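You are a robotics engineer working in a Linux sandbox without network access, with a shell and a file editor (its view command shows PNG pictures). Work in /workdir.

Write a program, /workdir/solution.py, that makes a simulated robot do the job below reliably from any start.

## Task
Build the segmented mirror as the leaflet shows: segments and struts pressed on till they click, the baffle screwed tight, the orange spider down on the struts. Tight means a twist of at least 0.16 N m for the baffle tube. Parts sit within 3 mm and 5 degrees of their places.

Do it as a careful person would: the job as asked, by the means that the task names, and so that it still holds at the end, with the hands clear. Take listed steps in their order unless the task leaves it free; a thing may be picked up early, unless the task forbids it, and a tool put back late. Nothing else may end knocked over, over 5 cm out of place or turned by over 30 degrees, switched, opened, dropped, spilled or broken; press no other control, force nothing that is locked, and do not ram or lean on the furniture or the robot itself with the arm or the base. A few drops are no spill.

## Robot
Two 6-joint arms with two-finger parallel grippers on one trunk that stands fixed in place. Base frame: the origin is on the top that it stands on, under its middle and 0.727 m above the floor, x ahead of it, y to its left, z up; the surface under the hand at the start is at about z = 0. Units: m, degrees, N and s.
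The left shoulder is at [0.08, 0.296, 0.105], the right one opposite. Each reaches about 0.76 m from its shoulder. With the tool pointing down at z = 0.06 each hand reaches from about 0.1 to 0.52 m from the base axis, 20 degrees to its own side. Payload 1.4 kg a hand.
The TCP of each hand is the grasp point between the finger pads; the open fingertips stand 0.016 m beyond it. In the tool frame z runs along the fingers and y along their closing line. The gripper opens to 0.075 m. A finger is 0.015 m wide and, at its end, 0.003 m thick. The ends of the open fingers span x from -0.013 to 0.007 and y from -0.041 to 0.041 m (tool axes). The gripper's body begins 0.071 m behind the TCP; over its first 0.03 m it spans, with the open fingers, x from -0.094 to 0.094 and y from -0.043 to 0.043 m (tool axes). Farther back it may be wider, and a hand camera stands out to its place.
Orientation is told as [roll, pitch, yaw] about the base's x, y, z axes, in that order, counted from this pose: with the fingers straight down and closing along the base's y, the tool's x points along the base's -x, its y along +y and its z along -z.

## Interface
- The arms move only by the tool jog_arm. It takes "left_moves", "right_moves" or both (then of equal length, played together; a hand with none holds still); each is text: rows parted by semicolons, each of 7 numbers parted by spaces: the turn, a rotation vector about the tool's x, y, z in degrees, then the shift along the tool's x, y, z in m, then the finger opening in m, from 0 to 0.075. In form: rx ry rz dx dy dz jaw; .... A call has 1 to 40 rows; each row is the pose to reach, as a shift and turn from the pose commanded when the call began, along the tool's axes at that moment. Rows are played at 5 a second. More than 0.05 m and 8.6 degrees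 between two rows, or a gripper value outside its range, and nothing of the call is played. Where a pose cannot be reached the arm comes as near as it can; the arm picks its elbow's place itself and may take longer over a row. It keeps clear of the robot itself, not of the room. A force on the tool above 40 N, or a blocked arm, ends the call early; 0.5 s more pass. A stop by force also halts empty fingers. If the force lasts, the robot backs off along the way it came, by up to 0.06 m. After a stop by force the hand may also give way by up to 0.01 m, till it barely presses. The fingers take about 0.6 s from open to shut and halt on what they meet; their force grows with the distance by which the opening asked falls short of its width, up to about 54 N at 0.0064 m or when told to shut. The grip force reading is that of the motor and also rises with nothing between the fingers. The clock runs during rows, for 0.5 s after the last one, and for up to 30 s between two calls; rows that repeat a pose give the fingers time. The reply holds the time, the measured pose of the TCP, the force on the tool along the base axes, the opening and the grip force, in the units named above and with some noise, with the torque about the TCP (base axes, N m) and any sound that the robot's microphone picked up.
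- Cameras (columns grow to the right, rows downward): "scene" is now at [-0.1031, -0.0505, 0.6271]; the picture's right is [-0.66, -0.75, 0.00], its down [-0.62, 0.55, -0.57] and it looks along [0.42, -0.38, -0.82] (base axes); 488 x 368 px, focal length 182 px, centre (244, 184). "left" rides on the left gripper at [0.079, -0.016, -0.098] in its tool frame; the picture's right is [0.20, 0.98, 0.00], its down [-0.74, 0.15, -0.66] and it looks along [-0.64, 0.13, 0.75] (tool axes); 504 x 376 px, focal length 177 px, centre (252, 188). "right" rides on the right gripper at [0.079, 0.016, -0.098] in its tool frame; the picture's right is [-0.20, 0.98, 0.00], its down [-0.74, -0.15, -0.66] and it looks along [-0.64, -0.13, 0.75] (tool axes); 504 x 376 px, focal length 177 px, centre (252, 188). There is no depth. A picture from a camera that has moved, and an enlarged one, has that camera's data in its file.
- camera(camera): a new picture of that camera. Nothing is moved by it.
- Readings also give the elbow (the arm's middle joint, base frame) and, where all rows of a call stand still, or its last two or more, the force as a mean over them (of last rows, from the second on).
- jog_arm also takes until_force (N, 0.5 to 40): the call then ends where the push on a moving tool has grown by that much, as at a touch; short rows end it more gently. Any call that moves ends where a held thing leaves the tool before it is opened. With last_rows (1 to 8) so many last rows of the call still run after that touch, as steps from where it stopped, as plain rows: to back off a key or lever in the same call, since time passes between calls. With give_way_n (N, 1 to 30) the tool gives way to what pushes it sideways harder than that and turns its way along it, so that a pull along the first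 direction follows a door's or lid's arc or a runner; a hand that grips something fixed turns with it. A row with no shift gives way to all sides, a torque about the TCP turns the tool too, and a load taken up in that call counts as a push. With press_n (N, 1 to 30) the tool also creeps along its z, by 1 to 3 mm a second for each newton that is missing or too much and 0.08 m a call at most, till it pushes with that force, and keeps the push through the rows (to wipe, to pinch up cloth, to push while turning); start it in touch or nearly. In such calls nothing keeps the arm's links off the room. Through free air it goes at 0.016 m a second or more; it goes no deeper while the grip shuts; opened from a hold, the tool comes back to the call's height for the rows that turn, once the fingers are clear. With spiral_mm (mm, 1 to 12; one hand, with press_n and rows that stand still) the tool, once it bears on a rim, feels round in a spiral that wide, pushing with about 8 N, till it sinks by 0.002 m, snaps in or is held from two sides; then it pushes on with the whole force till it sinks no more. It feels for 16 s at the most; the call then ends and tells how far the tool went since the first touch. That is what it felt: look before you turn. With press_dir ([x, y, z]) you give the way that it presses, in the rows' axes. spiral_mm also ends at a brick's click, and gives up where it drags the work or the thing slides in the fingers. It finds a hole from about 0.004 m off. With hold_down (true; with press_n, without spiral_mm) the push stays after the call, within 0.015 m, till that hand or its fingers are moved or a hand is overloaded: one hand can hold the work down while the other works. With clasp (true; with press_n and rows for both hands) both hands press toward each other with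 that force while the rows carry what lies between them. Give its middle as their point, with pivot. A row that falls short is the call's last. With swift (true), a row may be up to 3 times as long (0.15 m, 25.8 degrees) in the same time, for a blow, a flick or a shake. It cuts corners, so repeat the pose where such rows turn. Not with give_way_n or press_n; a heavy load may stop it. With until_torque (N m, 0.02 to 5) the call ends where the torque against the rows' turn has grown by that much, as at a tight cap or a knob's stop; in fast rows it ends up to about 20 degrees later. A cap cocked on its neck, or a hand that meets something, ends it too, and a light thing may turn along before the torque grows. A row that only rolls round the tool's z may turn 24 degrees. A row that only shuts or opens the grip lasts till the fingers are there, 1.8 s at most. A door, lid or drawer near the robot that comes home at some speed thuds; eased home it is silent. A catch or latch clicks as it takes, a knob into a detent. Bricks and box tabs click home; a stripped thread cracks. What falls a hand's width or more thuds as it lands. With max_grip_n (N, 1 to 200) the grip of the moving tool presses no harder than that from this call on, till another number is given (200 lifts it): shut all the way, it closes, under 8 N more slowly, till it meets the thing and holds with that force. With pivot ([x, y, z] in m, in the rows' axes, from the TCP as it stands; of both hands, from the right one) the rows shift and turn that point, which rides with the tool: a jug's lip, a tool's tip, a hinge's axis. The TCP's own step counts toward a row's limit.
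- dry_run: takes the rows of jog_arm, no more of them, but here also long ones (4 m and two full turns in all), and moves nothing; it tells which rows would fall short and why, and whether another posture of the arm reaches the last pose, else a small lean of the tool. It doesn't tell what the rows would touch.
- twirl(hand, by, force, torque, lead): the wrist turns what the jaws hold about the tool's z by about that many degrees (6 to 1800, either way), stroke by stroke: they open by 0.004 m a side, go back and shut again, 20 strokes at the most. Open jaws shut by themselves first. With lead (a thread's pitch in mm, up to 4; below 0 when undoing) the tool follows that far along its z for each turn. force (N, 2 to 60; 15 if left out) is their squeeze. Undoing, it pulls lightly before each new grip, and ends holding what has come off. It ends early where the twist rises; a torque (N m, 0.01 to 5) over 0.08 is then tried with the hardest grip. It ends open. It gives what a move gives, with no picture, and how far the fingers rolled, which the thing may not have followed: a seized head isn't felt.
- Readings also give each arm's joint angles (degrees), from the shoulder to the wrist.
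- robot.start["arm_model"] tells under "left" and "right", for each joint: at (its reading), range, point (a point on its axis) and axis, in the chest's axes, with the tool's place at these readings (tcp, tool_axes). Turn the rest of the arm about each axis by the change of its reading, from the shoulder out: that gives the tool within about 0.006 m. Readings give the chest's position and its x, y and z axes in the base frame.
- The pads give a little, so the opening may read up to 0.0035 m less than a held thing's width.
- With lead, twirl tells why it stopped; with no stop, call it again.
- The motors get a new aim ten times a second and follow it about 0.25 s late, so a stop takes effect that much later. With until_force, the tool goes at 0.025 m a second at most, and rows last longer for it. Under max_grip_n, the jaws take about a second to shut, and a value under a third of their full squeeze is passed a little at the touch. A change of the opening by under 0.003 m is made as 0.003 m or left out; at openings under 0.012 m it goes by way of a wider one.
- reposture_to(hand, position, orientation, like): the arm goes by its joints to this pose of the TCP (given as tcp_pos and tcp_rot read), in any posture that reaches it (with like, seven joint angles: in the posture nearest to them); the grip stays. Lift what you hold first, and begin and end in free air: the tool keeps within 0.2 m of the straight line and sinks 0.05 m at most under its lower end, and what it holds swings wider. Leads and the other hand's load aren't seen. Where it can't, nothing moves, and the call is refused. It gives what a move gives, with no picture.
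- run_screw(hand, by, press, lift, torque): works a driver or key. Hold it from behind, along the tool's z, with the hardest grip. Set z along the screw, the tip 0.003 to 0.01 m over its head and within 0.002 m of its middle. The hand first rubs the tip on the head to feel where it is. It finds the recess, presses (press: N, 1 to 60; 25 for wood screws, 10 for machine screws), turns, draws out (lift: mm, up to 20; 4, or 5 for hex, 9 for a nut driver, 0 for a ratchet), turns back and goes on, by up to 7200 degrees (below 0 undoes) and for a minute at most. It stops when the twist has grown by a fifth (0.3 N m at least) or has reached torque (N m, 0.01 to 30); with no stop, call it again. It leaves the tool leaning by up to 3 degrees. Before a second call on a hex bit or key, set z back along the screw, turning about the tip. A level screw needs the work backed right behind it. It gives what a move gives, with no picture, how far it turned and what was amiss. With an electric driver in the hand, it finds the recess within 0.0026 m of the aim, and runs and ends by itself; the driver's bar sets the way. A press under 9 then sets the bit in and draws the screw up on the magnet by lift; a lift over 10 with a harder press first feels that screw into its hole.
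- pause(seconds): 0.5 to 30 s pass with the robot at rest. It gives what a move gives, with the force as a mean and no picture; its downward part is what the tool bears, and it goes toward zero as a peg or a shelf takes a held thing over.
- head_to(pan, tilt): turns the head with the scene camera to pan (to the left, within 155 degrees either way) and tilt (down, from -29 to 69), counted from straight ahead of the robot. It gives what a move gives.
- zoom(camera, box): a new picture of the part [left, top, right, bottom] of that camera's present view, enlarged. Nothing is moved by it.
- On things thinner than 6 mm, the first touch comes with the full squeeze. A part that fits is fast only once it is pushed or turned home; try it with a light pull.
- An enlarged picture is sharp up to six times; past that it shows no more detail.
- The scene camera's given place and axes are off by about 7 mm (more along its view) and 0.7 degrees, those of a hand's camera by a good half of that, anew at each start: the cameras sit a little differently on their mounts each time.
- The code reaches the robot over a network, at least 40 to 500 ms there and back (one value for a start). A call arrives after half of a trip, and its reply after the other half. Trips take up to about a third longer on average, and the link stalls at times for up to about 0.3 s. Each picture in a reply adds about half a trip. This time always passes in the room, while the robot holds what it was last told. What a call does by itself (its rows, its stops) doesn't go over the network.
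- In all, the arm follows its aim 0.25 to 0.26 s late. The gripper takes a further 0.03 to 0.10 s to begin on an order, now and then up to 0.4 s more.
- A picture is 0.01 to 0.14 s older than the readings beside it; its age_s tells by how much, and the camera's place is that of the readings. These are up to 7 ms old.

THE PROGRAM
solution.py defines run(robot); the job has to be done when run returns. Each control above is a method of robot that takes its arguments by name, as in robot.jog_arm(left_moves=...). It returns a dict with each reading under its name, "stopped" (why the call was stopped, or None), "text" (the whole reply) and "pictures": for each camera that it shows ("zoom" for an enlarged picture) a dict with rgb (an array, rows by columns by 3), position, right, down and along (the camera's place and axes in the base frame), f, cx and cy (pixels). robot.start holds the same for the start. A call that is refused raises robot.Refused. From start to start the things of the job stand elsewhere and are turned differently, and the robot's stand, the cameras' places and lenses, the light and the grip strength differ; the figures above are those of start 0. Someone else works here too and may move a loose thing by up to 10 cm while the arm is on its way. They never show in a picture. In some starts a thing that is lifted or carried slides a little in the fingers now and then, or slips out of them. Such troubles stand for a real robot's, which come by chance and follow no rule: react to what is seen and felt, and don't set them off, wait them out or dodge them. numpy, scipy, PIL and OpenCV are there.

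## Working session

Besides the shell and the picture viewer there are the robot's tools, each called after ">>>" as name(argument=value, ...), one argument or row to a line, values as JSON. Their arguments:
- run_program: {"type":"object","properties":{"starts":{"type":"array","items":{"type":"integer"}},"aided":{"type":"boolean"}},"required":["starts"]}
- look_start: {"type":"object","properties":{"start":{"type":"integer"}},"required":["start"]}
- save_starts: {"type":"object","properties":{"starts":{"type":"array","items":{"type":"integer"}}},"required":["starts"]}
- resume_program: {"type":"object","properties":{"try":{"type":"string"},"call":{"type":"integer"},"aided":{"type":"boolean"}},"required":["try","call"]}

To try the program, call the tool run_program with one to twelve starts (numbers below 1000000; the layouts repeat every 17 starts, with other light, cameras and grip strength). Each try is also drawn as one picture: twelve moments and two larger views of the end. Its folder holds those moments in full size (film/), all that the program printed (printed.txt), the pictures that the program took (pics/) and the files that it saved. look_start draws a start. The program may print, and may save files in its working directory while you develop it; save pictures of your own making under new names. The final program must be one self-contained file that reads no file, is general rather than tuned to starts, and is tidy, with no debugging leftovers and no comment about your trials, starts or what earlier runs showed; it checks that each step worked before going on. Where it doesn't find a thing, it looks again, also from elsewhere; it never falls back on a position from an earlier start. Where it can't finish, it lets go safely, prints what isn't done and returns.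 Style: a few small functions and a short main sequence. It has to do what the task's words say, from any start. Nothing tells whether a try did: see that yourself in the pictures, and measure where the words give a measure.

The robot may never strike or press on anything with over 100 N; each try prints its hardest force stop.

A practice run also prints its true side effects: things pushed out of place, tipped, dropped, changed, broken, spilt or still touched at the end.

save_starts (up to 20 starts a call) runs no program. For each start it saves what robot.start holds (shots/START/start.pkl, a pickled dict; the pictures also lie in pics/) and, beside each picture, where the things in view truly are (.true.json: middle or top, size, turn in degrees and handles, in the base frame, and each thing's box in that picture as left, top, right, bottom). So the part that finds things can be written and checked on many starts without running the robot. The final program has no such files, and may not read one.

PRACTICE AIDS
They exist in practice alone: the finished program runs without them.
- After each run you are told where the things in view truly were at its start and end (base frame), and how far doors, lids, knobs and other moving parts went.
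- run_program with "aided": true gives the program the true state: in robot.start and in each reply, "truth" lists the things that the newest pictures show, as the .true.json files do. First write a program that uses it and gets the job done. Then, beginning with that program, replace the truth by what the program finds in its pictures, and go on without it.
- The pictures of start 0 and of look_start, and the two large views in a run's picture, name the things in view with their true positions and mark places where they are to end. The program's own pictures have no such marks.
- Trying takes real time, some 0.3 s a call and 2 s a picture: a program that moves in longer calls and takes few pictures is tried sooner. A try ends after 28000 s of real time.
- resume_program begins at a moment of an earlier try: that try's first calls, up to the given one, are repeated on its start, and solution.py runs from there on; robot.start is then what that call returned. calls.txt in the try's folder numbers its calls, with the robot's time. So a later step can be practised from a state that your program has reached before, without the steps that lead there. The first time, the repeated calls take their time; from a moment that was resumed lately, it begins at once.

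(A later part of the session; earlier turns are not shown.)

```bash
cd /workdir; cat dev/d_arm.py dev/e_plan.py
```

```text
from c_vision import *  #dev
from b_parts import *  #dev


# ---------------------------------------------------------------- the arm

OPEN = 0.075
LINK_RADIUS = 0.045
JOINTS = [0, 1, 3, 4, 5, 6]
POINTING_DOWN = pose(turn=(0, np.pi, 0))


class Trouble(Exception):
    """A step did not work out."""


def finger_level(height, jaw, side):
    """The corners of a finger's cross-section at a height above its tip."""
    thick = np.interp(height, [0, 0.027, 0.076], [0.0029, 0.007, 0.0259])
    return [(x, side * (jaw / 2 + y), 0.014 - height)
            for x in (0.0055 + 0.031 * height, -0.0068 - 0.86 * height)
            for y in (0.043 * height - 0.0002, thick)]


def hand_solids(jaw, colour=None):
    pieces = [(0, 0.027, colour), (0.027, 0.055, colour), (0.055, 0.082, None)]
    fingers = [Solid(finger_level(a, jaw, side) + finger_level(b, jaw, side), c)
               for side in (1, -1) for a, b, c in pieces]
    return fingers + [block((-0.094, 0.012), (-0.055, 0.055), (-0.17, -0.06))]


def hand_balls(jaw, camera):
    """Balls (x, y, z, radius) that fill the hand, in the tool's axes."""
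    balls = row_of_balls((-0.044, 0, -0.11), (-0.044, 0, -0.17), 0.033, 3)
    balls += row_of_balls((-0.02, camera[1], -0.11), camera + (0, 0, -0.008), 0.009, 7)
    balls += [(*(camera + (0.005, 0, -0.006)), 0.019)]
    for y in (-0.036, -0.012, 0.012, 0.036):
        balls += row_of_balls((-0.078, y, -0.082), (-0.004, y, -0.082), 0.018, 5)
    for side, height in itertools.product((1, -1), (0.002, 0.01, 0.019, 0.03, 0.043, 0.057, 0.072)):
        corners = np.array(finger_level(height, jaw, side))
        radius = abs(corners[1, 1] - corners[0, 1]) / 2 + 0.0005
        front, back = corners[:2].mean(0) - (radius / 2, 0, 0), corners[2:].mean(0) + (radius, 0, 0)
        balls += row_of_balls(front, back, radius, 3 + int(height / 0.015))
    return np.array(balls)


class Chain:
    """The kinematics of one arm, for many postures at once."""

    def __init__(self, start, side):
        model, chest = start["arm_model"][side], np.array(start["chest position"])
        self.rest, self.limits = np.radians(model["at"])[JOINTS], np.radians(model["range"])[JOINTS]
        self.points, axes = np.array(model["point"])[JOINTS] + chest, np.array(model["axis"])[JOINTS]
        self.axes = axes / norm(axes, axis=1)[:, None]
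        self.home = pose(model["tcp"] + chest, Rotation.from_matrix(model["tool_axes"]).inv().as_rotvec())
        self.base = self.points[0] * (1, 1, 0)

    def frames(self, q):
        """The tool's poses, and the joints' points and axes."""
        q = np.atleast_2d(q)
        R, shift, points, axes = np.tile(np.eye(3), (len(q), 1, 1)), np.zeros((len(q), 3)), [], []
        for point, axis, angle in zip(self.points, self.axes, (q - self.rest).T[:, :, None, None]):
            points.append(R @ point + shift)
            axes.append(R @ axis)
            K = np.cross(np.eye(3), axis)
            R = R @ (np.eye(3) + np.sin(angle) * K + (1 - np.cos(angle)) * K @ K)
            shift = points[-1] - R @ point
        T = np.tile(np.eye(4), (len(q), 1, 1))
        T[:, :3, :3], T[:, :3, 3] = R, shift
        return T @ self.home, np.stack(points, 1), np.stack(axes, 1)

    def solve(self, goals, seed=None):
        """Postures for the poses, and whether each pose is reached."""
        goals = np.reshape(goals, (-1, 4, 4))
        q = np.tile(np.radians([0, 15, 100, 45, 90, 0]) if seed is None else seed, (len(goals), 1))
        if seed is None:
            wrist = goals[:, :3] @ (-0.044, 0, -0.17, 1) - self.base
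            way = np.arctan2(wrist[:, 1], wrist[:, 0]) - bearing(self.points[3] - self.base)
            q[:, 0] = self.rest[0] + way * self.axes[0, 2]
        for _ in range(30):
            T, points, axes = self.frames(q)
            miss = np.c_[goals[:, :3, 3] - T[:, :3, 3], 0.1 * turn_of(goals @ inv(T))]
            if abs(miss).max() < 1e-6:
                break
            slope = np.concatenate([np.cross(axes, T[:, None, :3, 3] - points), 0.1 * axes], 2)
            step = np.linalg.solve(slope @ slope.swapaxes(1, 2) + 1e-5 * np.eye(6), slope @ miss[..., None])
            q = q + step[..., 0] / np.maximum(1, abs(step).max(1) / 0.5)
        return q, norm(miss, axis=1) < 2e-4

    def burden(self, q):
        """The torque of the arm's own weight on each joint."""
        _, points, axes = self.frames(q)
        load = np.zeros(points.shape[:2])
        hand = points[:, 5] - 0.03 * axes[:, 5] * self.axes[5, 2]
        for joint, mass, centre in ((1, 1.4, points[:, 1:3].mean(1)), (2, 1.0, points[:, 2:4].mean(1)),
                                    (3, 0.5, points[:, 4]), (5, 0.9, hand)):
            moment = np.cross(centre[:, None] - points[:, :joint + 1], -9.8 * mass * UP)
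            load[:, :joint + 1] += (moment * axes[:, :joint + 1]).sum(2)
        return load


class Arm:
    """One arm, moved by where its tool truly is: its readings are put right by what it has seen."""

    def __init__(self, robot, side):
        self.robot, self.side, self.chain = robot, side, Chain(robot.start, side)
        self.error, self.sightings, self.heard = np.zeros(18), [], []
        self.q, self.jaw = self.chain.rest, OPEN
        self.note(robot.start)
        self.aim = self.read
        self.lens = robot.start["pictures"][side]
        self.told_mount = self.mount = inv(self.read) @ told_camera(self.lens)

    def note(self, reply):
        self.reply = reply
        turn = Rotation.from_euler("xyz", reply[self.side + "_tcp_rot"], degrees=True).as_rotvec()
        self.read = pose(reply[self.side + "_tcp_pos"], turn) @ POINTING_DOWN
        self.width = reply[self.side + "_gripper_width"]
        self.force, self.twist = np.array(reply[self.side + "_contact_force"]), reply[self.side + "_ft_torque"][2]
        self.take_posture(self.read, np.radians(reply[self.side + "_joint angles"])[JOINTS])
        self.heard += re.findall(r"heard: (.*)", reply["text"])
        return reply

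    def take_posture(self, read, seed):
        self.read_q = self.chain.solve(read, seed)[0][0]
        self.q = self.read_q + self.offsets(self.read_q)[0]
        self.tool = self.chain.frames(self.q)[0][0]

    def offsets(self, q, error=None):
        """How far the joints truly stand from their readings."""
        error = self.error if error is None else error
        return error[:6] + error[6:12] * self.chain.burden(q)

    def motor_angles(self, q):
        return q - self.offsets(q - self.offsets(q))

    def reaches(self, goals, seed=None):
        """Postures for the poses, and whether each lies well within the joints' ranges."""
        q, ok = self.chain.solve(goals, seed)
        room = abs(self.motor_angles(q) - self.chain.limits.mean(1)) - np.ptp(self.chain.limits, axis=1) / 2
        return q, ok & (room.max(1) < -2 * DEG) & (q[:, 2] > 28 * DEG) & (q[:, 2] < 157 * DEG)

    def calibrate(self, plate):
        """Fit the joints' errors and the backplate's pose to all sightings of the backplate."""
        q, seen = (np.array(column) for column in zip(*self.sightings))
        doubt = np.r_[np.array([0.7, 1.5, 1.5, 3, 3, 3, 0.1, 0.15, 0.2, 0.5, 0.5, 0.1]) * DEG,
                      [0.001] * 3, [0.4 * DEG] * 3]

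        def misfit(x):
            error = x[:18] * doubt
            cameras = self.chain.frames(q + self.offsets(q, error))[0] @ pose(error[12:15], error[15:]) @ self.mount
            miss = inv(moved(x)) @ cameras @ seen
            return np.r_[miss[:, :3, 3].ravel() / 0.0007, turn_of(miss).ravel() / (0.25 * DEG), x[:18]]

        moved = lambda x: upright(np.r_[plate[:2, 3] + 0.01 * x[18:20], PLATE_TOP], yaw_of(plate) + 0.01 * x[20])
        x = least_squares(misfit, np.r_[self.error / doubt, 0, 0, 0], loss="soft_l1", f_scale=3, max_nfev=12).x
        self.error = x[:18] * doubt
        self.take_posture(self.read, self.read_q)
        return moved(x)

    def tool_at(self, read_q):
        return self.chain.frames(read_q + self.offsets(read_q))[0][0]

    def camera(self, read_q=None):
        tool = self.tool if read_q is None else self.tool_at(read_q)
        return tool @ pose(self.error[12:15], self.error[15:]) @ self.mount

    def find_fingers(self):
        """Learn where the hand camera truly sits from the outline of the open fingers."""
        fingers = hand_solids(self.width, "dark")
        view = self.look(apply(self.tool, [(x, y, 0) for x in (-0.025, 0.025) for y in (-0.06, 0.06)]))
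        view.camera, view.bodies = self.mount, []
        rough = max((slide([view], [pose(UP * z)], fingers, grid(0.012, 0.0015), 0.001)
                     for z in np.arange(-0.012, 0.013, 0.003)), key=lambda match: match.share)
        seen = fit([view], rough.pose, fingers, [0.004] * 3 + [1e-5] * 3, 0.002)
        print("    fingers", fmt(seen.pose), rough.share, seen.share)  #dbg
        if seen.share > 0.4:
            self.mount = inv(seen.pose) @ self.mount

    def send(self, aims, **options):
        """Play commanded poses as rows; tell whether they were played to the end."""
        for first in range(0, len(aims), 40):
            part = aims[first:first + 40]
            rows = [np.r_[turn_of(T) / DEG, T[:3, 3], self.jaw] for T in inv(self.aim) @ part]
            text = ";".join(" ".join(f"{value:.5f}" for value in row) for row in rows)
            try:
                reply = self.note(self.robot.jog_arm(**{self.side + "_moves": text}, **options))
            except self.robot.Refused as refusal:
                raise Trouble("a move was refused") from refusal
            short = bool(reply["stopped"]) or "out of reach" in reply["text"]
            self.aim = self.read if short or "press_n" in options else part[-1]
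            if short:
                return False
        return True

    def follow(self, postures, pace=1.0, **options):
        """Go through the postures, gently at the ends and where the elbow is nearly straight."""
        line = np.vstack([np.linspace(a, b, 25) for a, b in zip([self.q, *postures], postures)])
        T = self.chain.frames(line)[0]
        hops = inv(T[:-1]) @ T[1:]
        effort = np.max([norm(hops[:, :3, 3], axis=1) / 0.03, norm(turn_of(hops), axis=1) / (6 * DEG),
                         abs(np.diff(14 / np.maximum(line[:, 2], 20 * DEG)))], axis=0)
        run = np.r_[0, np.cumsum(effort / pace + 1e-9)]
        count = int(run[-1]) + 3
        speeds = np.minimum(np.minimum(np.arange(count) + 1, np.arange(count, 0, -1)), 3)
        marks = np.cumsum(np.r_[speeds, 0]) / speeds.sum() * run[-1]
        q = np.array([np.interp(marks, run, joint) for joint in line.T]).T
        arrived = self.send(self.chain.frames(self.motor_angles(q))[0], **options)
        lag = inv(self.aim) @ self.read
        if norm(lag[:3, 3]) > 0.006 or norm(turn_of(lag)) > 2 * DEG:
            self.aim = self.read
        return arrived

    def line(self, goal, count=6):
        """Postures along the straight way to a pose."""
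        hop = inv(self.tool) @ goal
        shares = np.arange(1, count + 1) / count
        return self.chain.solve([self.tool @ pose(s * hop[:3, 3], s * turn_of(hop)) for s in shares], self.q)[0]

    def shift(self, goal, pace=0.5, **options):
        return self.follow(self.line(goal), pace, **options)

    def settle(self, goal, point=(0, 0, 0), within=0.0005):
        """Work off the joints' friction until a point that rides with the tool is where it should be."""
        for _ in range(8):
            miss = inv(self.tool) @ goal
            shift, turn = apply(miss, point) - point, turn_of(miss)
            if norm(shift) < within and norm(turn) < 0.5 * DEG or norm(self.force) > 22:
                break
            turn = turn * (norm(turn) > 0.35 * DEG)
            step = pose(point + shift, turn) @ pose(np.negative(point))
            self.send([self.aim @ step] * 2)

    def grip(self, jaw, force=200):
        self.jaw = jaw
        return self.send([self.aim] * 3, max_grip_n=force)

    def solids(self):
        """The whole arm, roughly, in the base's axes."""
        joints = self.chain.frames(self.q)[1][0, 1:]
        cube = 0.04 * np.array(list(itertools.product((-1, 1), repeat=3)))
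        links = [Solid(np.vstack([a + cube, b + cube])) for a, b in zip(joints, joints[1:])]
        return links + placed(self.tool, hand_solids(self.jaw) + [block((0, 0.1), (-0.035, 0.035), (-0.125, -0.085))])

    def look(self, points=None, bodies=()):
        """A picture from the hand camera, enlarged round these points if any are given."""
        picture = photograph(self.robot, self.side, View(self.lens, self.camera()), points)
        self.take_posture(told_camera(picture) @ inv(self.told_mount), self.read_q)
        return View(picture, self.camera(), [(self.tool, hand_solids(self.width)), *bodies])


def grasp_pose(tip, heading, tilt=0.0):
    """The tool's pose with the middle of its fingertips at a point, leaning out along a heading."""
    return upright(tip, heading) @ pose(turn=(0, -tilt, 0)) @ POINTING_DOWN @ pose((0.0006, 0, -0.014))
from d_arm import *  #dev


# ---------------------------------------------------------------- keeping clear

def room_round(poses, balls, bodies, links=None):
    """For each pose, the least room between the bodies and balls (x, y, z, radius) that ride with it."""
    centres, radii = balls[:, :3] @ poses[:, :3, :3].swapaxes(1, 2) + poses[:, None, :3, 3], balls[:, 3]
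    if links is not None:
        centres, radii = np.concatenate([centres, links], 1), np.r_[radii, [LINK_RADIUS] * links.shape[1]]
    radii = np.broadcast_to(radii, centres.shape[:2])
    room = np.full(radii.shape, 0.05)
    for place, solids in bodies:
        local = apply(inv(place), centres)
        for solid in solids:
            near = ((local - solid.middle) ** 2).sum(2) < (solid.radius + radii + 0.05) ** 2
            room[near] = np.minimum(room[near], solid.gap(local[near]) - radii[near])
    return room.min(1)


def clearance(arm, postures, balls, bodies):
    """For each posture, the least room between the bodies and the arm with these balls at its tool."""
    tools, joints, _ = arm.chain.frames(postures)
    links = [np.linspace(joints[:, k], joints[:, k + 1], count, axis=1) for k, count in ((1, 6), (2, 6), (3, 2))]
    return room_round(tools, balls, bodies, np.concatenate(links, 1)[:, 3:])


def ways(arm, goal):
    """Ways to a posture, the shortest first: straight, or with the arm drawn in or up as it swings."""
    drawn = [grasp_pose(arm.chain.base + polar(r, 0, z), 0, tilt * DEG)
             for r in (0.11, 0.16, 0.22, 0.28, 0.35, 0.42, 0.5) for z in (0.06, 0.09, 0.12, 0.15, 0.19, 0.24, 0.3)
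             for tilt in (0, 20, 40, 60)]
    folds, ok = arm.reaches(drawn)
    options = [[goal]]
    for fold in folds[ok]:
        first, last = (np.r_[q[0], fold[1:5], q[5]] for q in (arm.q, goal))
        options += [[(first + last) / 2, goal], [first, goal], [last, goal], [first, last, goal]]
    length = lambda way: norm(np.diff([arm.q, *way], axis=0) * (1, 1, 1, 0.6, 0.6, 0.3), axis=1).sum()
    return sorted(options, key=length)


def route(arm, goal, balls, bodies, margin=0.025):
    """A way to a posture that keeps a margin from the bodies, or as much of it as its ends do."""
    ends = clearance(arm, [arm.q, goal], balls, bodies) - 0.002
    options = ways(arm, goal)
    for wanted in (margin, margin / 3):
        for way in options:
            for hop in (12 * DEG, 2 * DEG):
                line = np.vstack([np.linspace(a, b, 2 + int(abs(b - a).max() / hop))
                                  for a, b in zip([arm.q, *way], way)])
                gone = np.array([abs(line - end).max(1) for end in (arm.q, goal)])
                needed = np.minimum((ends[:, None] + 0.02 * gone).min(0), wanted)
                if (clearance(arm, line, balls, bodies) < needed).any():
                    break
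            else:
                return way
    raise Trouble("no clear way for the arm")


def draw_in(arm):
    """Lift the hand and draw it straight back toward its shoulder."""
    radius = norm(arm.tool[:2, 3] - arm.chain.base[:2])
    folds = arm.reaches([grasp_pose(arm.chain.base + (r, 0, 0.165), 0, 15 * DEG) for r in (radius - 0.015, 0.17)])[0]
    arm.follow([np.r_[arm.q[0], fold[1:5], arm.q[5] * share] for fold, share in zip(folds, (1, 0))])
```

```bash
cd /workdir; cat dev/g_job.py dev/h_run.py
```

```text
from f_find import *  #dev


# ---------------------------------------------------------------- choosing a grip

def holds(part, grip, tilt):
    """The tool's poses in a part's axes: a row of headings for each turn of the part that looks alike."""
    tip = grip.tip + UP * np.copysign(0.006 * np.sin(tilt * DEG), np.cos(tilt * DEG))
    row = [backed(grasp_pose(tip, heading * DEG, tilt * DEG), -grip.depth) for heading in grip.headings]
    return alike(np.eye(4), part)[:, None] @ row


def alike(T, part):
    return np.array(turned(T, *np.arange(0, 360, 360 / part.turns)))


def merit(bench, part, grip, tools, without=()):
    """How well each tool pose suits for taking or leaving a part; minus infinity where it does not."""
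    arm, shape, tools = bench.arm, tools.shape[:-2], tools.reshape(-1, 4, 4)
    stages = [backed(tools, share * part.standoff) for share in (0, 0.2, 0.5, 1)] + [raised(tools, part.lead + 0.025)]
    q, ok = arm.reaches(stages)
    q, ok = q.reshape(len(stages), -1, 6), ok.reshape(len(stages), -1).all(0)
    ok &= np.ptp(q, axis=0).max(1) < 60 * DEG
    room = np.full(len(tools), -np.inf)
    if ok.any():
        balls = np.vstack([hand_balls(grip.width + spare, arm.mount[:3, 3]) for spare in (-0.002, 0.014)])
        rooms = clearance(arm, q[:, ok].reshape(-1, 6), balls, bench.obstacles(without, -0.006))
        room[ok] = rooms.reshape(len(stages), -1).min(0)
    score = 100 * np.minimum(room, 0.008) - 0.2 * q[0, :, 5] ** 2 - 2 * np.maximum(q[0, :, 2] - 142 * DEG, 0)
    score -= 8 * (room < -0.002)
    for tool in bench.tried:
        miss = inv(tool) @ tools
        same = (norm(miss[:, :3, 3], axis=1) < 0.02) & (norm(turn_of(miss), axis=1) < 18 * DEG)
        score -= same * (4 if without else 2)
    return np.where(room > (-0.005 if without else 0.001), score, -np.inf).reshape(shape)


def choose(bench, part, place):
    """The loose part and the grip that suit best for a place, or else for bringing a part to a better spot."""
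    options, things = [], [thing for thing in bench.loose if thing.kind is part]
    things = [thing for thing in things if apart(thing.pose, bench.plate) < 0.1] or things
    for rank, (grip, tilt) in enumerate((grip, tilt) for grip in part.grips for tilt in grip.tilts):
        tools, there = holds(part, grip, tilt), -2.5 if abs(tilt) < STEEPEST else -6
        if grip is part.grips[0]:
            there = np.maximum(merit(bench, part, grip, place @ tools).max(0), there)
        for thing in things:
            scores = merit(bench, part, grip, thing.pose @ tools, [thing.pose]) + there
            options.append((scores.max() - 0.15 * rank, thing, grip, tools.reshape(-1, 4, 4)[scores.argmax()]))
        score, *choice = max(options, key=lambda option: option[0])
        if rank >= 2 and score > 0.5:
            break
    if score == -np.inf:
        raise Trouble(f"no {part.name} can be gripped")
    print("  choose", part.name, fmt(choice[0].pose), "tilt", round(hold_tilt(inv(choice[2]))), "score", round(score, 2))  #dbg
    return choice


def hold_tilt(in_hand):
    """By how many degrees the hand leans on a part that sits thus in it."""
    return np.arctan2(-in_hand[0, 2], -in_hand[2, 2]) / DEG


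def good_places(bench, places):
    """Those places that suit the part as it sits in the fingers, the best first and each in its best turn."""
    part = bench.held.kind
    options = np.array([alike(place, part) for place in places]).reshape(-1, part.turns, 4, 4)
    scores = merit(bench, part, bench.grip, options @ inv(bench.held.pose)) if len(options) else []
    ranking = sorted(zip(scores, options), key=lambda pair: -pair[0].max())
    return [turns[score.argmax()] for score, turns in ranking if score.max() > -3.1]


def easy_to_take(bench, part, place):
    """Whether a part that rests here can be gripped so that it can be brought a step nearer to its seat."""
    lean = tilt_of(place) / DEG
    return any(merit(bench, part, grip, place @ holds(part, grip, tilt)).max() > -1
               for grip in (part.grips[:1] if lean < 1 else part.grips)
               for tilt in grip.tilts if abs(tilt) < max(STEEPEST, lean - 30))


# ---------------------------------------------------------------- taking a part

def locate(bench, thing):
    """Put a loose thing's pose right from a close look; look round for it if it is gone."""
    part, known = thing.kind, thing.pose.copy()
    racked = [other for other in bench.loose if other.kind is STRUT and not other.views
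              and any(apart(other.pose, bench.rack @ cup) < 0.005 for cup in CUPS)]
    group = [(thing.pose, part.solids)]
    if thing in racked:
        group = [(other.pose, STICK) for other in racked] + [(bench.rack, RACK)]
    solids = [solid for T, pieces in group for solid in placed(inv(known) @ T, pieces)]
    view = bench.from_hand(box_round(known, part.solids, 0.03), [T for T, _ in group])
    if tilt_of(known) > 5 * DEG:
        seen = fit_fallen([view], fit_fallen([view, *thing.views], known, part).pose, part, 0.2)
    else:
        seen = pinpoint(view, known, part, 0.004, solids)
        if thing not in racked:
            seen.pose = upright(seen.pose[:3, 3], yaw_of(seen.pose))
    print("    locate", fmt(inv(known) @ seen.pose), round(seen.share, 2), seen.count, round(likeness(view, seen.pose, solids), 2))  #dbg
    if seen.share + likeness(view, seen.pose, solids) < 1:
        bench.loose.remove(thing)
        bench.seek(part, known)
        raise Trouble(f"the {part.name} was not where it had been")
    for T, _ in group:
        T[:] = seen.pose @ inv(known) @ T
    if thing.views and wrong_way_round(view, thing.pose, part):
        thing.pose = squared(thing.pose @ end_for_end(part.length))
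        raise Trouble(f"the {part.name} lies the other way round")


def gripping(bench):
    return abs(bench.arm.width + 0.001 - bench.grip.width) < 0.004


def check_grip(bench):
    if not gripping(bench):
        raise Trouble(f"the {bench.held.kind.name} is not in the fingers")


PADS = pose((0, 0, 0.008))


def fit_held(view, tool, held, swing=33):
    """How a part sits in the fingers now: much as before, slid down, or also swung between the pads."""
    pads, solids = tool @ PADS, placed(inv(PADS) @ held.pose, held.kind.solids)
    aside, sinks = np.cross(pads[:3, 1], UP), -UP * np.arange(-0.004, 0.025, 0.001)[:, None]
    pitched = [pads @ pose(turn=(0, pitch * DEG, 0)) for pitch in range(-swing, swing + 1, 3)]
    sunk = slide([view], [pads], solids, sinks, 0.001)
    swung = slide([view], pitched, solids, np.vstack([sinks[::2] + aside * x for x in (-0.002, 0, 0.002)]), 0.0015)
    options = []
    for guess, reach, pitch, odds in ((pads, 0.001, 0.002, 1), (pads, 0.003, 0.002, 1),
                                      (sunk.pose, 0.003, 0.002, 0.9), (swung.pose, 0.004, 0.1, 0.8)):
        found = fit([view], guess, solids, (0.001, 0.0005, 0.001, 0.01, pitch, 0.01), reach)
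        options.append((odds * strength(found) / (1 + (aside @ (found.pose - pads)[:3, 3] / 0.008) ** 2), found))
    best = max(options, key=lambda option: option[0])[1]
    k = [o[1] is best for o in options].index(True); print("    held", k, fmt(inv(pads) @ best.pose), f"{best.share:.2f} {best.count}", [round(o[0]) for o in options], "SLID" * int(norm((best.pose - pads)[:3, 3]) > 0.003 or k == 3))  #dbg
    if best.share > 0.35:
        return inv(tool) @ best.pose @ inv(PADS) @ held.pose
    if swing < 90:
        return fit_held(view, tool, held, 90)
    held.unseen = True
    raise Trouble(f"the {held.kind.name} cannot be made out in the fingers")


def look_at_held(bench, *others):
    """Measure the held part anew, in a picture that also shows it at these other poses."""
    arm, held, before = bench.arm, bench.held, bench.held.pose
    check_grip(bench)
    view = bench.from_hand(np.vstack([box_round(T, held.kind.solids, 0.025) for T in (arm.tool @ before, *others)]))
    held.pose = fit_held(view, arm.tool, held)
    if norm(turn_of(inv(before) @ held.pose)) > 10 * DEG:
        raise Trouble(f"the {held.kind.name} has turned in the fingers")
    return view


def lift(bench):
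    """Lift the gripped part; first draw it out if it has slid under the backplate's rim."""
    arm, part = bench.arm, bench.held.kind
    balls = apply(inv(bench.plate) @ arm.tool @ bench.held.pose, np.array(part.balls)[:, :3])
    covered = 0.117 - norm(balls[balls[:, 2] < -0.012, :2], axis=1).min(initial=1)
    if covered > 0:
        arm.shift(pose(polar(covered, bearing(arm.tool[:3, 3] - bench.plate[:3, 3]), 0.002)) @ arm.tool)
    arm.shift(raised(arm.tool, part.lead + 0.025))


def pick(bench, part, place):
    """Take a part of this kind and lift it."""
    arm = bench.arm
    thing, bench.grip, hold = choose(bench, part, place)
    bench.tried.append(thing.pose @ hold)
    arm.jaw = bench.grip.width + 0.014
    bench.go(backed(thing.pose @ hold, part.standoff))
    for distance in (part.standoff / 2, 0):
        locate(bench, thing)
        if not arm.shift(backed(thing.pose @ hold, distance)):
            arm.shift(backed(arm.tool, part.standoff / 2))
            raise Trouble(f"the hand was stopped on its way to the {part.name}")
        arm.settle(backed(thing.pose @ hold, distance), within=0.001)
    arm.grip(0)
    bench.loose.remove(thing)
    in_hand = inv(arm.tool) @ thing.pose
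    bench.held = Thing(part, pose((0, -(in_hand @ hold @ PADS)[1, 3], 0)) @ in_hand, thing.views)
    check_grip(bench)
    bench.tried.pop()
    lift(bench)
    look_at_held(bench)


# ---------------------------------------------------------------- setting a part down

def carry(bench, goal):
    """Bring the held part to a pose by a clear way."""
    balls = np.array(bench.held.kind.balls)
    balls[:, :3] = apply(bench.held.pose, balls[:, :3])
    bench.go(goal @ inv(bench.held.pose), [balls])


def bring(bench, goal):
    """Take the held part straight to a pose close by, and exactly so."""
    arm, held = bench.arm, bench.held
    if not arm.shift(goal @ inv(held.pose)):
        raise Trouble(f"the {held.kind.name} was stopped on its way")
    arm.settle(goal @ inv(held.pose), held.pose[:3, 3], 0.0007)


def lower(bench, place, depth=0.004, give=0.005):
    """Take the held part straight down to a depth below its place, or till it is held up; tell its height."""
    arm = bench.arm
    offset = lambda: (arm.tool @ bench.held.pose)[:3, 3] - place[:3, 3]
    slack = arm.read[2, 3] - arm.aim[2, 3]
    for _ in range(100):
        borne = arm.read[2, 3] - arm.aim[2, 3] - slack > give or norm(arm.force) > 25
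        if borne or offset()[2] < -depth or not arm.send([pose(np.r_[-0.6 * offset()[:2], -0.002]) @ arm.aim]):
            break
        print("      lower", np.round(offset() * 1e3, 1), "lag", round((arm.read[2, 3] - arm.aim[2, 3] - slack) * 1e3, 1), arm.force)  #dbg
    check_grip(bench)
    return offset()[2]


def let_go(bench):
    """Ease the push, open the fingers and draw the hand back."""
    arm, part = bench.arm, bench.held.kind
    arm.send([arm.read] * 2)
    arm.grip(bench.grip.width + 0.01)
    bench.held = None
    arm.shift(backed(arm.tool, part.standoff))


def free_spot(bench):
    """A pose on the bench for the held part from which it is easy to grip, as nearly upright as can be."""
    arm, part = bench.arm, bench.held.kind
    ground = Solid([point * (1, 1, 0) + UP * z for point in (*bench.stands, arm.chain.base) for z in (-1, 1)])
    spots = [upright(arm.chain.base + polar(radius, angle), angle)
             for radius in np.arange(0.22, 0.43, 0.04) for angle in np.radians(range(-140, 141, 8))]
    spots = sorted((T for T in spots if ground.gap(T[:3, 3]) < 0 and bench.free_for(T, 0.05)),
                   key=lambda T: apart(T, arm.tool))
    for lean in (0, 90, 180):
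        spins = range(0, 360, 15) if lean == 90 else range(0, 360 // part.turns, 20)
        attitudes = [resting(upright((0, 0, 0), spin * DEG) @ pose(turn=(0, lean * DEG, 0)), part) for spin in spins]
        for first in range(0, len(spots), 4):
            places = np.array([T @ attitude for T in spots[first:first + 4] for attitude in attitudes])
            places = places[room_round(places, np.array(part.balls), bench.bodies()) > 0.03]
            for place in good_places(bench, places):
                if easy_to_take(bench, part, place):
                    return place
    raise Trouble(f"there is no spot to put the {part.name} down")


def put_down(bench):
    """Set the held part on a free spot of the bench, to take it anew."""
    arm, held = bench.arm, bench.held
    place = free_spot(bench)
    print("  put_down", fmt(place))  #dbg
    carry(bench, raised(place, held.kind.lead + 0.025))
    if not held.unseen:
        look_at_held(bench)
    bring(bench, raised(place, 0.01))
    lower(bench, place, 0.012, 0.004)
    T = arm.tool @ held.pose
    let_go(bench)
    if held.views or held.unseen or tilt_of(place) > DEG:
        bench.seek(held.kind, T)
    else:
        bench.loose.append(Thing(held.kind, upright(T[:3, 3], yaw_of(T))))


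# ---------------------------------------------------------------- putting a part on

def sight_backplate(bench, view, part_pose, part):
    """The backplate's pose in a view that also shows a part."""
    view = copy.copy(view)
    view.bodies = [body for body in view.bodies if body[0] is not bench.plate] + [(part_pose, part.solids)]
    found = fit([view], bench.plate, bench.built, (0.003, 0.003, 0.001, 0.005, 0.005, 0.01), 0.004)
    print("      plate", fmt(inv(bench.plate) @ found.pose), round(found.share, 2), found.count)  #dbg
    if found.share < 0.35:
        raise Trouble("the backplate cannot be made out")
    return found.pose


def sight_place(bench, seat):
    """A seat's pose, from the same picture as the held part's."""
    view = look_at_held(bench, bench.plate @ seat)
    return sight_backplate(bench, view, bench.arm.tool @ bench.held.pose, bench.held.kind) @ seat


def feel_for_seat(bench, place):
    """Feel round with a part that bears on the rim of its seat; tell where that leaves the seat."""
    arm = bench.arm
    arm.send([arm.read])
    arm.send([arm.aim] * 3, press_n=8, spiral_mm=4, press_dir=[float(c) for c in -arm.aim[2, :3]])
    print("      spiral", fmt(inv(place) @ arm.tool @ bench.held.pose), arm.reply["text"].split("\n")[-3:])  #dbg
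    return pose(((arm.tool @ bench.held.pose)[:3, 3] - place[:3, 3]) * (1, 1, 0)) @ place


def press(bench):
    """Push the held part down till it clicks."""
    arm = bench.arm
    for _ in range(14):
        if any("snap" in sound or "click" in sound for sound in arm.heard):
            return
        if norm(arm.force) > 33 or not arm.send([raised(arm.aim, -0.0015)]):
            break
        print("      press", arm.force, arm.heard)  #dbg
    if not any("snap" in sound or "click" in sound for sound in arm.heard):
        raise Trouble(f"the {bench.held.kind.name} did not click")


def sweep(bench, place):
    """The postures that turn the baffle clockwise as far as the arm can, from about where the hand is."""
    arm, tip = bench.arm, apply(place, BAFFLE.grips[0].tip)
    headings = bearing(tip - arm.chain.base) + np.radians(np.arange(110, -111, -10))
    tools = np.array([grasp_pose(tip, heading) for heading in headings])
    postures, ok = arm.reaches(tools)
    ok &= clearance(arm, postures, hand_balls(0.05, arm.mount[:3, 3]), bench.obstacles()) > 0.005
    if not ok.any():
        raise Trouble("the hand has no room to turn the baffle")
    stretches = ndimage.label(ok)[0]
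    nearest = (norm(turn_of(inv(arm.tool) @ tools), axis=1) + 10 * ~ok).argmin()
    return postures[stretches == stretches[nearest]]


def stroke(bench, postures, **options):
    """Grip the baffle anew at the first posture and turn it through them; tell how far it went."""
    arm = bench.arm
    arm.send([arm.read])
    arm.grip(bench.grip.width + 0.013)
    arm.follow(postures[abs(postures - arm.q).max(1).argmin()::-1])
    arm.grip(0, force=30)
    check_grip(bench)
    arm.follow(postures, **options)
    return abs(arm.q - postures[0])[5]


def resists(arm):
    """Whether what the fingers hold stands a firm twist."""
    arm.send([arm.aim @ pose(turn=(0, 0, 5 * DEG))] * 3)
    print("      proof", arm.reply[arm.side + "_ft_torque"])  #dbg
    return arm.twist > 0.33


def screw(bench, place):
    """Turn the baffle down its thread until it is tight; undo it if it jams at the start."""
    arm, postures, turns = bench.arm, sweep(bench, place), 0
    for _ in range(40):
        turns += stroke(bench, postures, until_torque=0.4) / (2 * np.pi)
        print("      stroke", round(turns * 360), arm.reply["stopped"], arm.reply[arm.side + "_ft_torque"], arm.force, fmt(inv(place) @ arm.tool))  #dbg
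        if (arm.reply["stopped"] or arm.twist > 0.25) and resists(arm) or turns > 5:
            break
    if turns < 1.5:
        for _ in range(2 + int(2 * np.pi * turns / max(np.ptp(postures[:, 5]), 0.5))):
            stroke(bench, postures[::-1])
        raise Trouble("the baffle jammed on its thread")
    if arm.twist < 0.33:
        raise Trouble("the baffle does not get tight")


def check_seated(bench, part, seat):
    """See from a picture that a part sits on its seat; if not, it counts as loose again."""
    place = bench.plate @ seat
    view = bench.from_hand(box_round(place, part.solids, 0.04))
    seen = max((fit_fallen([view], raised(place, rise), part, 0.5) for rise in (0, 0.006, 0.012)), key=strength)
    miss = inv(sight_backplate(bench, view, seen.pose, part) @ seat) @ seen.pose
    print("    seated", part.name, fmt(miss), round(seen.share, 2), seen.count)  #dbg
    if seen.share < 0.4:
        bench.seek(part, place)
    elif norm(miss[:3, 3]) > 0.004 or tilt_of(miss) > 2.5 * DEG:
        bench.loose.append(Thing(part, seen.pose, (view,)))
    else:
        return
    raise Trouble(f"the {part.name} is not down on its seat")


def put_on(bench, seat):
    """Set the held part on its seat, given in the backplate's axes, and make it fast."""
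    arm, held, part = bench.arm, bench.held, bench.held.kind
    carry(bench, raised(bench.plate @ seat, part.lead + 0.025))
    bench.tried.append(bench.plate @ seat @ inv(held.pose))
    for height in (part.lead + 0.012, part.lead + 0.004):
        bring(bench, raised(sight_place(bench, seat), height))
    place = sight_place(bench, seat)
    place = pose(OFFSET) @ place  #dbg
    arm.heard.clear()
    if lower(bench, place) > part.lead / 2:
        place = feel_for_seat(bench, place)
        if lower(bench, place) > part.lead / 2:
            raise Trouble(f"the {part.name} does not find its seat")
    if part is BAFFLE:
        screw(bench, place)
    elif part is not SPIDER:
        press(bench)
    let_go(bench)
    if part is SPIDER:
        check_seated(bench, part, seat)


def recover(bench):
    """After a mishap, come clear, and look for a part that has left the fingers."""
    arm, held = bench.arm, bench.held
    arm.send([arm.read])
    if held and gripping(bench):
        arm.shift(raised(arm.tool, held.kind.lead + 0.015))
    elif held:
        lost, bench.held = arm.tool @ held.pose, None
        print("      LOST at", fmt(lost), arm.width)  #dbg
        arm.grip(bench.grip.width + 0.014)
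        arm.shift(backed(arm.tool, 0.04))
        bench.seek(held.kind, lost)


def well_held(bench):
    """Whether the part sits in the fingers so that it can be put on."""
    held, grip = bench.held, bench.held.kind.grips[0]
    return bench.grip is grip and not held.unseen and min(grip.tilts) - 10 < hold_tilt(held.pose) < max(grip.tilts) + 6


def mount(bench, part, seat):
    """Fetch a part and put it on, trying again after each mishap."""
    bench.tried.clear()
    for _ in range(16):
        if not bench.held and bench.missing(part, 1) > 0:
            bench.survey({part: 1})
        if not bench.held and bench.missing(part, 1) > 0:
            raise Trouble(f"no {part.name} is to be found")
        try:
            if not bench.held:
                pick(bench, part, bench.plate @ seat)
            for place in good_places(bench, [bench.plate @ seat]) if well_held(bench) else []:
                put_on(bench, inv(bench.plate) @ place)
                bench.built += placed(inv(bench.plate) @ place, part.solids)
                return
            put_down(bench)
        except Trouble as trouble:
            print(f"{trouble}; trying again")
            recover(bench)
    raise Trouble(f"the {part.name} could not be put on")


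def stand_clear(bench):
    """Set down whatever is still held, and draw the hand back from the mirror."""
    arm = bench.arm
    if bench.held:
        try:
            put_down(bench)
        except Trouble:
            if bench.held:
                lower(bench, upright((arm.tool @ bench.held.pose)[:3, 3] * (1, 1, 0)), 0.02)
                let_go(bench)
    for swing in (60, -60, 35, -35, 0):
        if bench.step_back(swing):
            return


STEPS = ([(SEGMENT, peg) for peg in PEGS] + [(BAFFLE, pose(UP * 0.002))] + [(STRUT, socket) for socket in SOCKETS]
         + [(SPIDER, pose(UP * 0.1165))])
OFFSET = (0, 0, 0)  #dbg
def run(robot):
    bench, steps = Bench(robot), list(STEPS)
    try:
        bench.find_backplate()
        bench.calibrate()
        bench.survey({FULL_RACK: 1, SEGMENT: 6, BAFFLE: 1, SPIDER: 1})
        if bench.rack is None:
            raise Trouble("the strut rack was not found")
        while steps:
            mount(bench, *steps[0])
            steps.pop(0)
        print("The mirror is built.")
    except (Trouble, robot.Refused) as trouble:
        print(f"Stopped: {trouble}. Not done:", ", ".join(part.name for part, _ in steps))
    if bench.arm:
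        try:
            stand_clear(bench)
        except (Trouble, robot.Refused) as trouble:
            print(f"The hand is not clear: {trouble}.")
```

```bash
cd /workdir; cat dev/z_log.py tmp/e.py tmp/leaf.py tmp/off.py; grep -h "leaflet" runs/0[34]*/log.txt | grep -v Trouble | head -100; ls runs | tail -5
```

```text
import pickle, sys, time
LOG=[]; LIVE=[]
import builtins, os
def print(*a):
    if os.path.basename(sys.argv[0]).startswith('t') and os.getcwd()=='/workdir': builtins.print(*a)
    else:
        with open('log.txt','a') as f: builtins.print(*a,file=f)
def fmt(T): return f"{np.round(T[:3,3]*1e3,1)} {np.round(Rotation.from_matrix(T[:3,:3]).as_euler('xyz',degrees=True),2)}"
np.set_printoptions(suppress=True,linewidth=200)
_note=Arm.note
def note(self,reply):
    r=_note(self,reply)
    extra=[l for l in r['text'].split('\n') if not l.startswith(('left_','right_','chest','head','clock')) and 'joints allow' not in l]
    extra=[l for l in extra if not l.startswith('stops so far')]
    if VERB or extra: print('   .',r['clock'],'tool',fmt(self.tool@POINTING_DOWN),'F',self.force,'w',self.width,r[self.side+'_finger_force'],extra)
    return r
Arm.note=note; VERB=True
_look=Arm.look
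def look(self,*a,**k):
    v=_look(self,*a,**k); LOG.append(dict(rgb=v.rgb.astype('u1'),f=v.f,centre=v.centre,camera=v.camera,tool=self.tool,read_q=self.read_q,width=self.width,clock=self.reply['clock'],pic=None)); v.index=len(LOG)-1; return v
Arm.look=look
def save(**k): pickle.dump(dict(views=LOG,**k),open('log.pkl','wb'))
def truth(robot,name):
    return [t for t in robot.camera(camera='scene')['truth'] if name in t['name']]
def restore(robot,run,start,side='right'):
    L=pickle.load(open(f'/workdir/runs/{run}/log.pkl','rb')); S=pickle.load(open(f'/workdir/shots/{start}/start.pkl','rb'))
    class R: pass
    r=R(); r.start=S; a=Arm(r,side); a.robot=robot; a.error=L['error']; a.mount=L['mount']; a.note(robot.pause(seconds=0.5)); a.aim=a.read; a.jaw=OPEN if a.reply[side+'_finger_force']<5 else 0
    return a,L['plate']

def truth_check(b):
    T=b.robot.camera(camera='scene').get('truth',[]); S=inv(b.skew)
    for t in b.loose:
        c=apply(S,t.pose[:3,3]); d=[(norm(np.array(u['centre'][:2])-c[:2]),u['name']) for u in T]
        print('  known',t.kind.name,fmt(t.pose),[(round(x*1e3),n) for x,n in sorted(d)[:1]])
    for u in T:
        if u['name']=='leaflet': print('  leaflet true',u['centre'],u['yaw'],'found',fmt(S@b.fixed[-1][0]))

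import types, io
def _view(rgb,f,c,cam,bodies): return View(dict(rgb=rgb,f=f,cx=c[0]+.5,cy=c[1]+.5),cam,bodies)
class _P(pickle.Pickler):
    def persistent_id(self,o):
        if o is _view: return ('kind','_view')
        if o is ROBOT[0]: return ('robot',)
        if isinstance(o,Kind): return ('kind',[k for k,v in globals().items() if isinstance(v,Kind) and k.isupper() and v.name==o.name][0])
        if isinstance(o,type) and globals().get(o.__name__) is o and o.__module__==__name__: return ('kind',o.__name__)
    def reducer_override(self,o):
        if isinstance(o,View): return (_view,(o.rgb.astype('u1'),o.f,o.centre,o.camera,o.bodies))
        if type(o).__module__==__name__ and not isinstance(o,(type,Kind)): return (object.__new__,(type(o),),o.__dict__)
        return NotImplemented
class _U(pickle.Unpickler):
    def persistent_load(self,p): return ROBOT[0] if p[0]=='robot' else globals()[p[1]]
ROBOT=[None]; CALLS=[0]
class Counting:
    def __init__(self,r): self._r=r; self.start=r.start; self.Refused=r.Refused
    def __getattr__(self,n):
        f=getattr(self._r,n)
        def g(**k):
            CALLS[0]+=1
            if CALLS[0]>1300 or time.process_time()>1500: raise SystemError('too many calls')
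            return f(**k)
        return g
SEEKS=[]
def checkpoint(b,name,extra=None):
    b.extra=extra
    with open(f'cp_{name}.pkl','wb') as f: _P(f).dump((CALLS[0],b))
    b.extra=None
    print('== checkpoint',name,'call',CALLS[0],'clock',b.arm.reply['clock'])
def resume(robot,run,name):
    ROBOT[0]=robot; CALLS[0],b=_U(open(f'/workdir/runs/{run}/cp_{name}.pkl','rb')).load()
    if hasattr(robot,'start'):
        a=b.arm; lag=inv(a.read)@a.aim; old=a.read; a.note(robot.start); a.aim=a.read@lag; print('resumed off by',fmt(inv(old)@a.read))
    return b

FITS=[]; _fit=fit
def fit(views,guess,solids,spread,reach=0.004):
    r=_fit(views,guess,solids,spread,reach)
    idx=[v.index for v in views if hasattr(v,'index')]
    if idx: FITS.append(dict(views=idx,guess=guess,pose=r.pose,share=r.share,count=r.count,solids=[(s.corners,s.colour) for s in solids] if len(solids)<12 else len(solids),spread=spread))
    return r
def save(**k): pickle.dump(dict(views=LOG,fits=FITS,seeks=SEEKS,**k),open('log.pkl','wb'))
RESUME=None
LAST=11
def run(robot):
    global VERB; VERB=False
    robot=ROBOT[0]=Counting(robot); b=None
    try:
        if RESUME: b=resume(robot,*RESUME); first=RESUME[1]
        else:
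            b=Bench(robot); first=0
            b.find_backplate(); b.calibrate(); print('errors',np.round(b.arm.error[:12]/DEG,2),np.round(b.arm.error[12:]*1e3,1))
            b.survey({FULL_RACK:1,SEGMENT:6,BAFFLE:1,SPIDER:1}); truth_check(b)
        for k in range(first,LAST):
            checkpoint(b,k); mount(b,*STEPS[k])
        checkpoint(b,LAST); stand_clear(b); print('parked',fmt(b.arm.tool))
    except Trouble as t: print('FAILED',t)
    finally:
        save(error=b.arm and b.arm.error,mount=b.arm and b.arm.mount,plate=b.plate)
from off import *
import json, glob, time
RUNS={0:'023',9:'023',10:'023',11:'023',12:'026',13:'023',14:'026',4:'026',5:'026',6:'026',7:'026',8:'024',1:'025',2:'025',3:'025',15:'025',16:'025'}
def truths(i):
    T={}
    for f in glob.glob(f'/workdir/shots/{i}/pics/*.true.json'):
        d=json.load(open(f)); d=d if isinstance(d,list) else d.get('things',d)
        for t in d: T[(t['name'],tuple(t['centre']))]=t
    return list(T.values())
def case(i):
    run=f'{RUNS[i]}_start{i}'; b=load(run,0); L=pickle.load(open(f'/workdir/runs/{run}/log.pkl','rb')); arm=b.arm; views=[]
    for k in (0,2,3,4,5,6):
        v=L['views'][k]; views.append(solution._view(v['rgb'],v['f'],v['centre'],arm.camera(v['read_q']),[(arm.tool_at(v['read_q']),hand_solids(OPEN)),(b.plate,PLATE)]))
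    scenes=[]
    for f in sorted(glob.glob(f'/workdir/runs/{run}/pics/*_scene.json'))[:3]:
        p=json.load(open(f)); p['rgb']=cv2.imread(f.replace('.json','.png'))[...,::-1].copy(); scenes.append(View(p,b.skew@told_camera(p),[]))
    tr=[t for t in truths(i) if t['name']=='leaflet']
    return b,views,scenes,tr
import sys; sys.path.insert(0,'/workdir')
import solution; from solution import *
solution.VERB=False
class Fake: pass
def load(run,k): return resume(Fake(),run,k)
    leaflet [230.9  40.4 -29. ] [  0.   0. -94.] 0.31265478107573186 342.6696400590021 [6, 8, 20, 35, 72, 107]
  leaflet true [0.54, -0.069, 0.133] -50.0 found [546.8 -56.    3.2] [ -0.15  -0.07 -49.56]
    leaflet [ 247.6 -102.7  -29. ] [  0.   0. -90.] 0.353341717812369 163.59721534712685 [10, 14, 15, 17, 21, 58]
  leaflet true [0.224, 0.578, 0.133] 48.0 found [218.9 570.5  13.2] [-0.1   0.04 46.9 ]
    leaflet [225.   0. -29.] [  0.   0. -90.] 0.36573822609134876 412.18698080495005 [9, 23, 25, 44, 48, 151]
  leaflet true [0.527, -0.07, 0.133] -45.0 found [519.9 -66.3  12.7] [ -0.7   -0.24 -45.67]
    leaflet [208.4 -51.5 -29. ] [  0.   0. -90.] 0.3112336855457086 320.5706961120799 [11, 11, 31, 37, 96, 100]
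    leaflet [230.5 -28.3 -29. ] [  0.   0. -86.] 0.3487860403677636 358.90083553842874 [9, 17, 21, 44, 68, 125]
  leaflet true [0.517, -0.051, 0.133] -43.0 found [528.5 -37.1  10.9] [ -0.16  -0.07 -42.01]
    leaflet [236.2  45.3 -29. ] [  0.   0. -82.] 0.37225494476293075 371.5104348734049 [16, 25, 27, 57, 86, 138]
  leaflet true [0.569, 0.097, 0.133] -127.0 found [578.8  98.6   2.5] [  -0.15   -0.16 -126.5 ]
    leaflet [191.1 -91.5 -29. ] [  0.   0. -98.] 0.30093569555582317 285.5879750824762 [6, 13, 16, 23, 32, 86]
  leaflet true [0.57, -0.152, 0.133] -50.0 found [ 573.9 -148.4   -8.9] [ -0.28  -0.16 -50.96]
    leaflet [230.6 -85.7 -29. ] [  0.   0. -90.] 0.36758427199021604 164.67775385161679 [7, 13, 14, 20, 27, 61]
  leaflet true [0.223, 0.558, 0.133] 46.0 found [217.4 554.8  15.5] [-0.11 -0.06 46.6 ]
    leaflet [207.8 -16.8 -29. ] [  0.   0. -90.] 0.32171593708811436 345.2012004955467 [8, 8, 27, 30, 42, 111]
  leaflet true [0.56, -0.128, 0.133] -45.0 found [ 572.  -121.7   -6.6] [ -0.49  -0.39 -45.5 ]
    leaflet [231.3 142.2 -29. ] [  0.   0. -90.] 0.39192005233286614 163.43066182280518 [11, 15, 16, 23, 42, 64]
  leaflet true [0.229, -0.562, 0.133] 134.0 found [ 223.6 -573.9   -5.4] [ -0.02  -0.17 133.8 ]
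    leaflet [230.6  -5.7 -29. ] [  0.   0. -82.] 0.3564789621318949 385.7102370267103 [11, 13, 20, 35, 41, 137]
  leaflet true [0.574, -0.103, 0.133] -37.0 found [ 583.2 -100.1    0.8] [ -0.26  -0.38 -37.1 ]
    leaflet [241.2 -51.1 -29. ] [  0.   0. -90.] 0.34402594104341927 356.41087492098234 [10, 12, 41, 52, 120, 123]
  leaflet true [0.611, -0.124, 0.133] -43.0 found [ 621.8 -128.4    0.1] [ -0.32  -0.18 -42.95]
    leaflet [236.2 -91.4 -29. ] [  0.   0. -98.] 0.3532669122890118 343.37543874491945 [3, 12, 19, 25, 36, 121]
    leaflet [241.7 -51.  -29. ] [  0.   0. -98.] 0.31693214936193903 328.9755710376927 [9, 9, 28, 46, 97, 104]
  leaflet true [0.542, -0.062, 0.133] -53.0 found [542.4 -53.1   9.9] [ -0.07  -0.28 -53.75]
    leaflet [253.6 -52.  -29. ] [  0.   0. -90.] 0.3721267991671042 372.87105276543844 [10, 11, 35, 47, 96, 139]
  leaflet true [0.62, -0.119, 0.133] -45.0 found [ 605.2 -116.5   -5.1] [ -0.43  -0.26 -44.6 ]
    leaflet [192.1   8.4 -29. ] [  0.   0. -78.] 0.19889371844564346 108.19818283443004 [5, 5, 7, 10, 21, 22]
  leaflet true [0.5, -0.387, 0.133] -88.0 found [ 354.1 -153.4    2.8] [ -0.    -0.02 -15.48]
    leaflet [230.7  40.4 -29. ] [  0.   0. -94.] 0.32482546923242317 319.9530871939368 [10, 15, 19, 38, 86, 104]
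  leaflet true [0.54, -0.069, 0.133] -50.0 found [539.3 -74.7   5.2] [ -0.31  -0.29 -50.45]
    leaflet [ 247.6 -102.7  -29. ] [  0.   0. -86.] 0.3701404314865452 167.30347503191842 [9, 13, 17, 19, 25, 62]
  leaflet true [0.224, 0.578, 0.133] 48.0 found [208.5 577.5  -3.2] [-0.14  0.07 48.47]
047_start120
047_start121
047_start122
047_start123
047_start124
```

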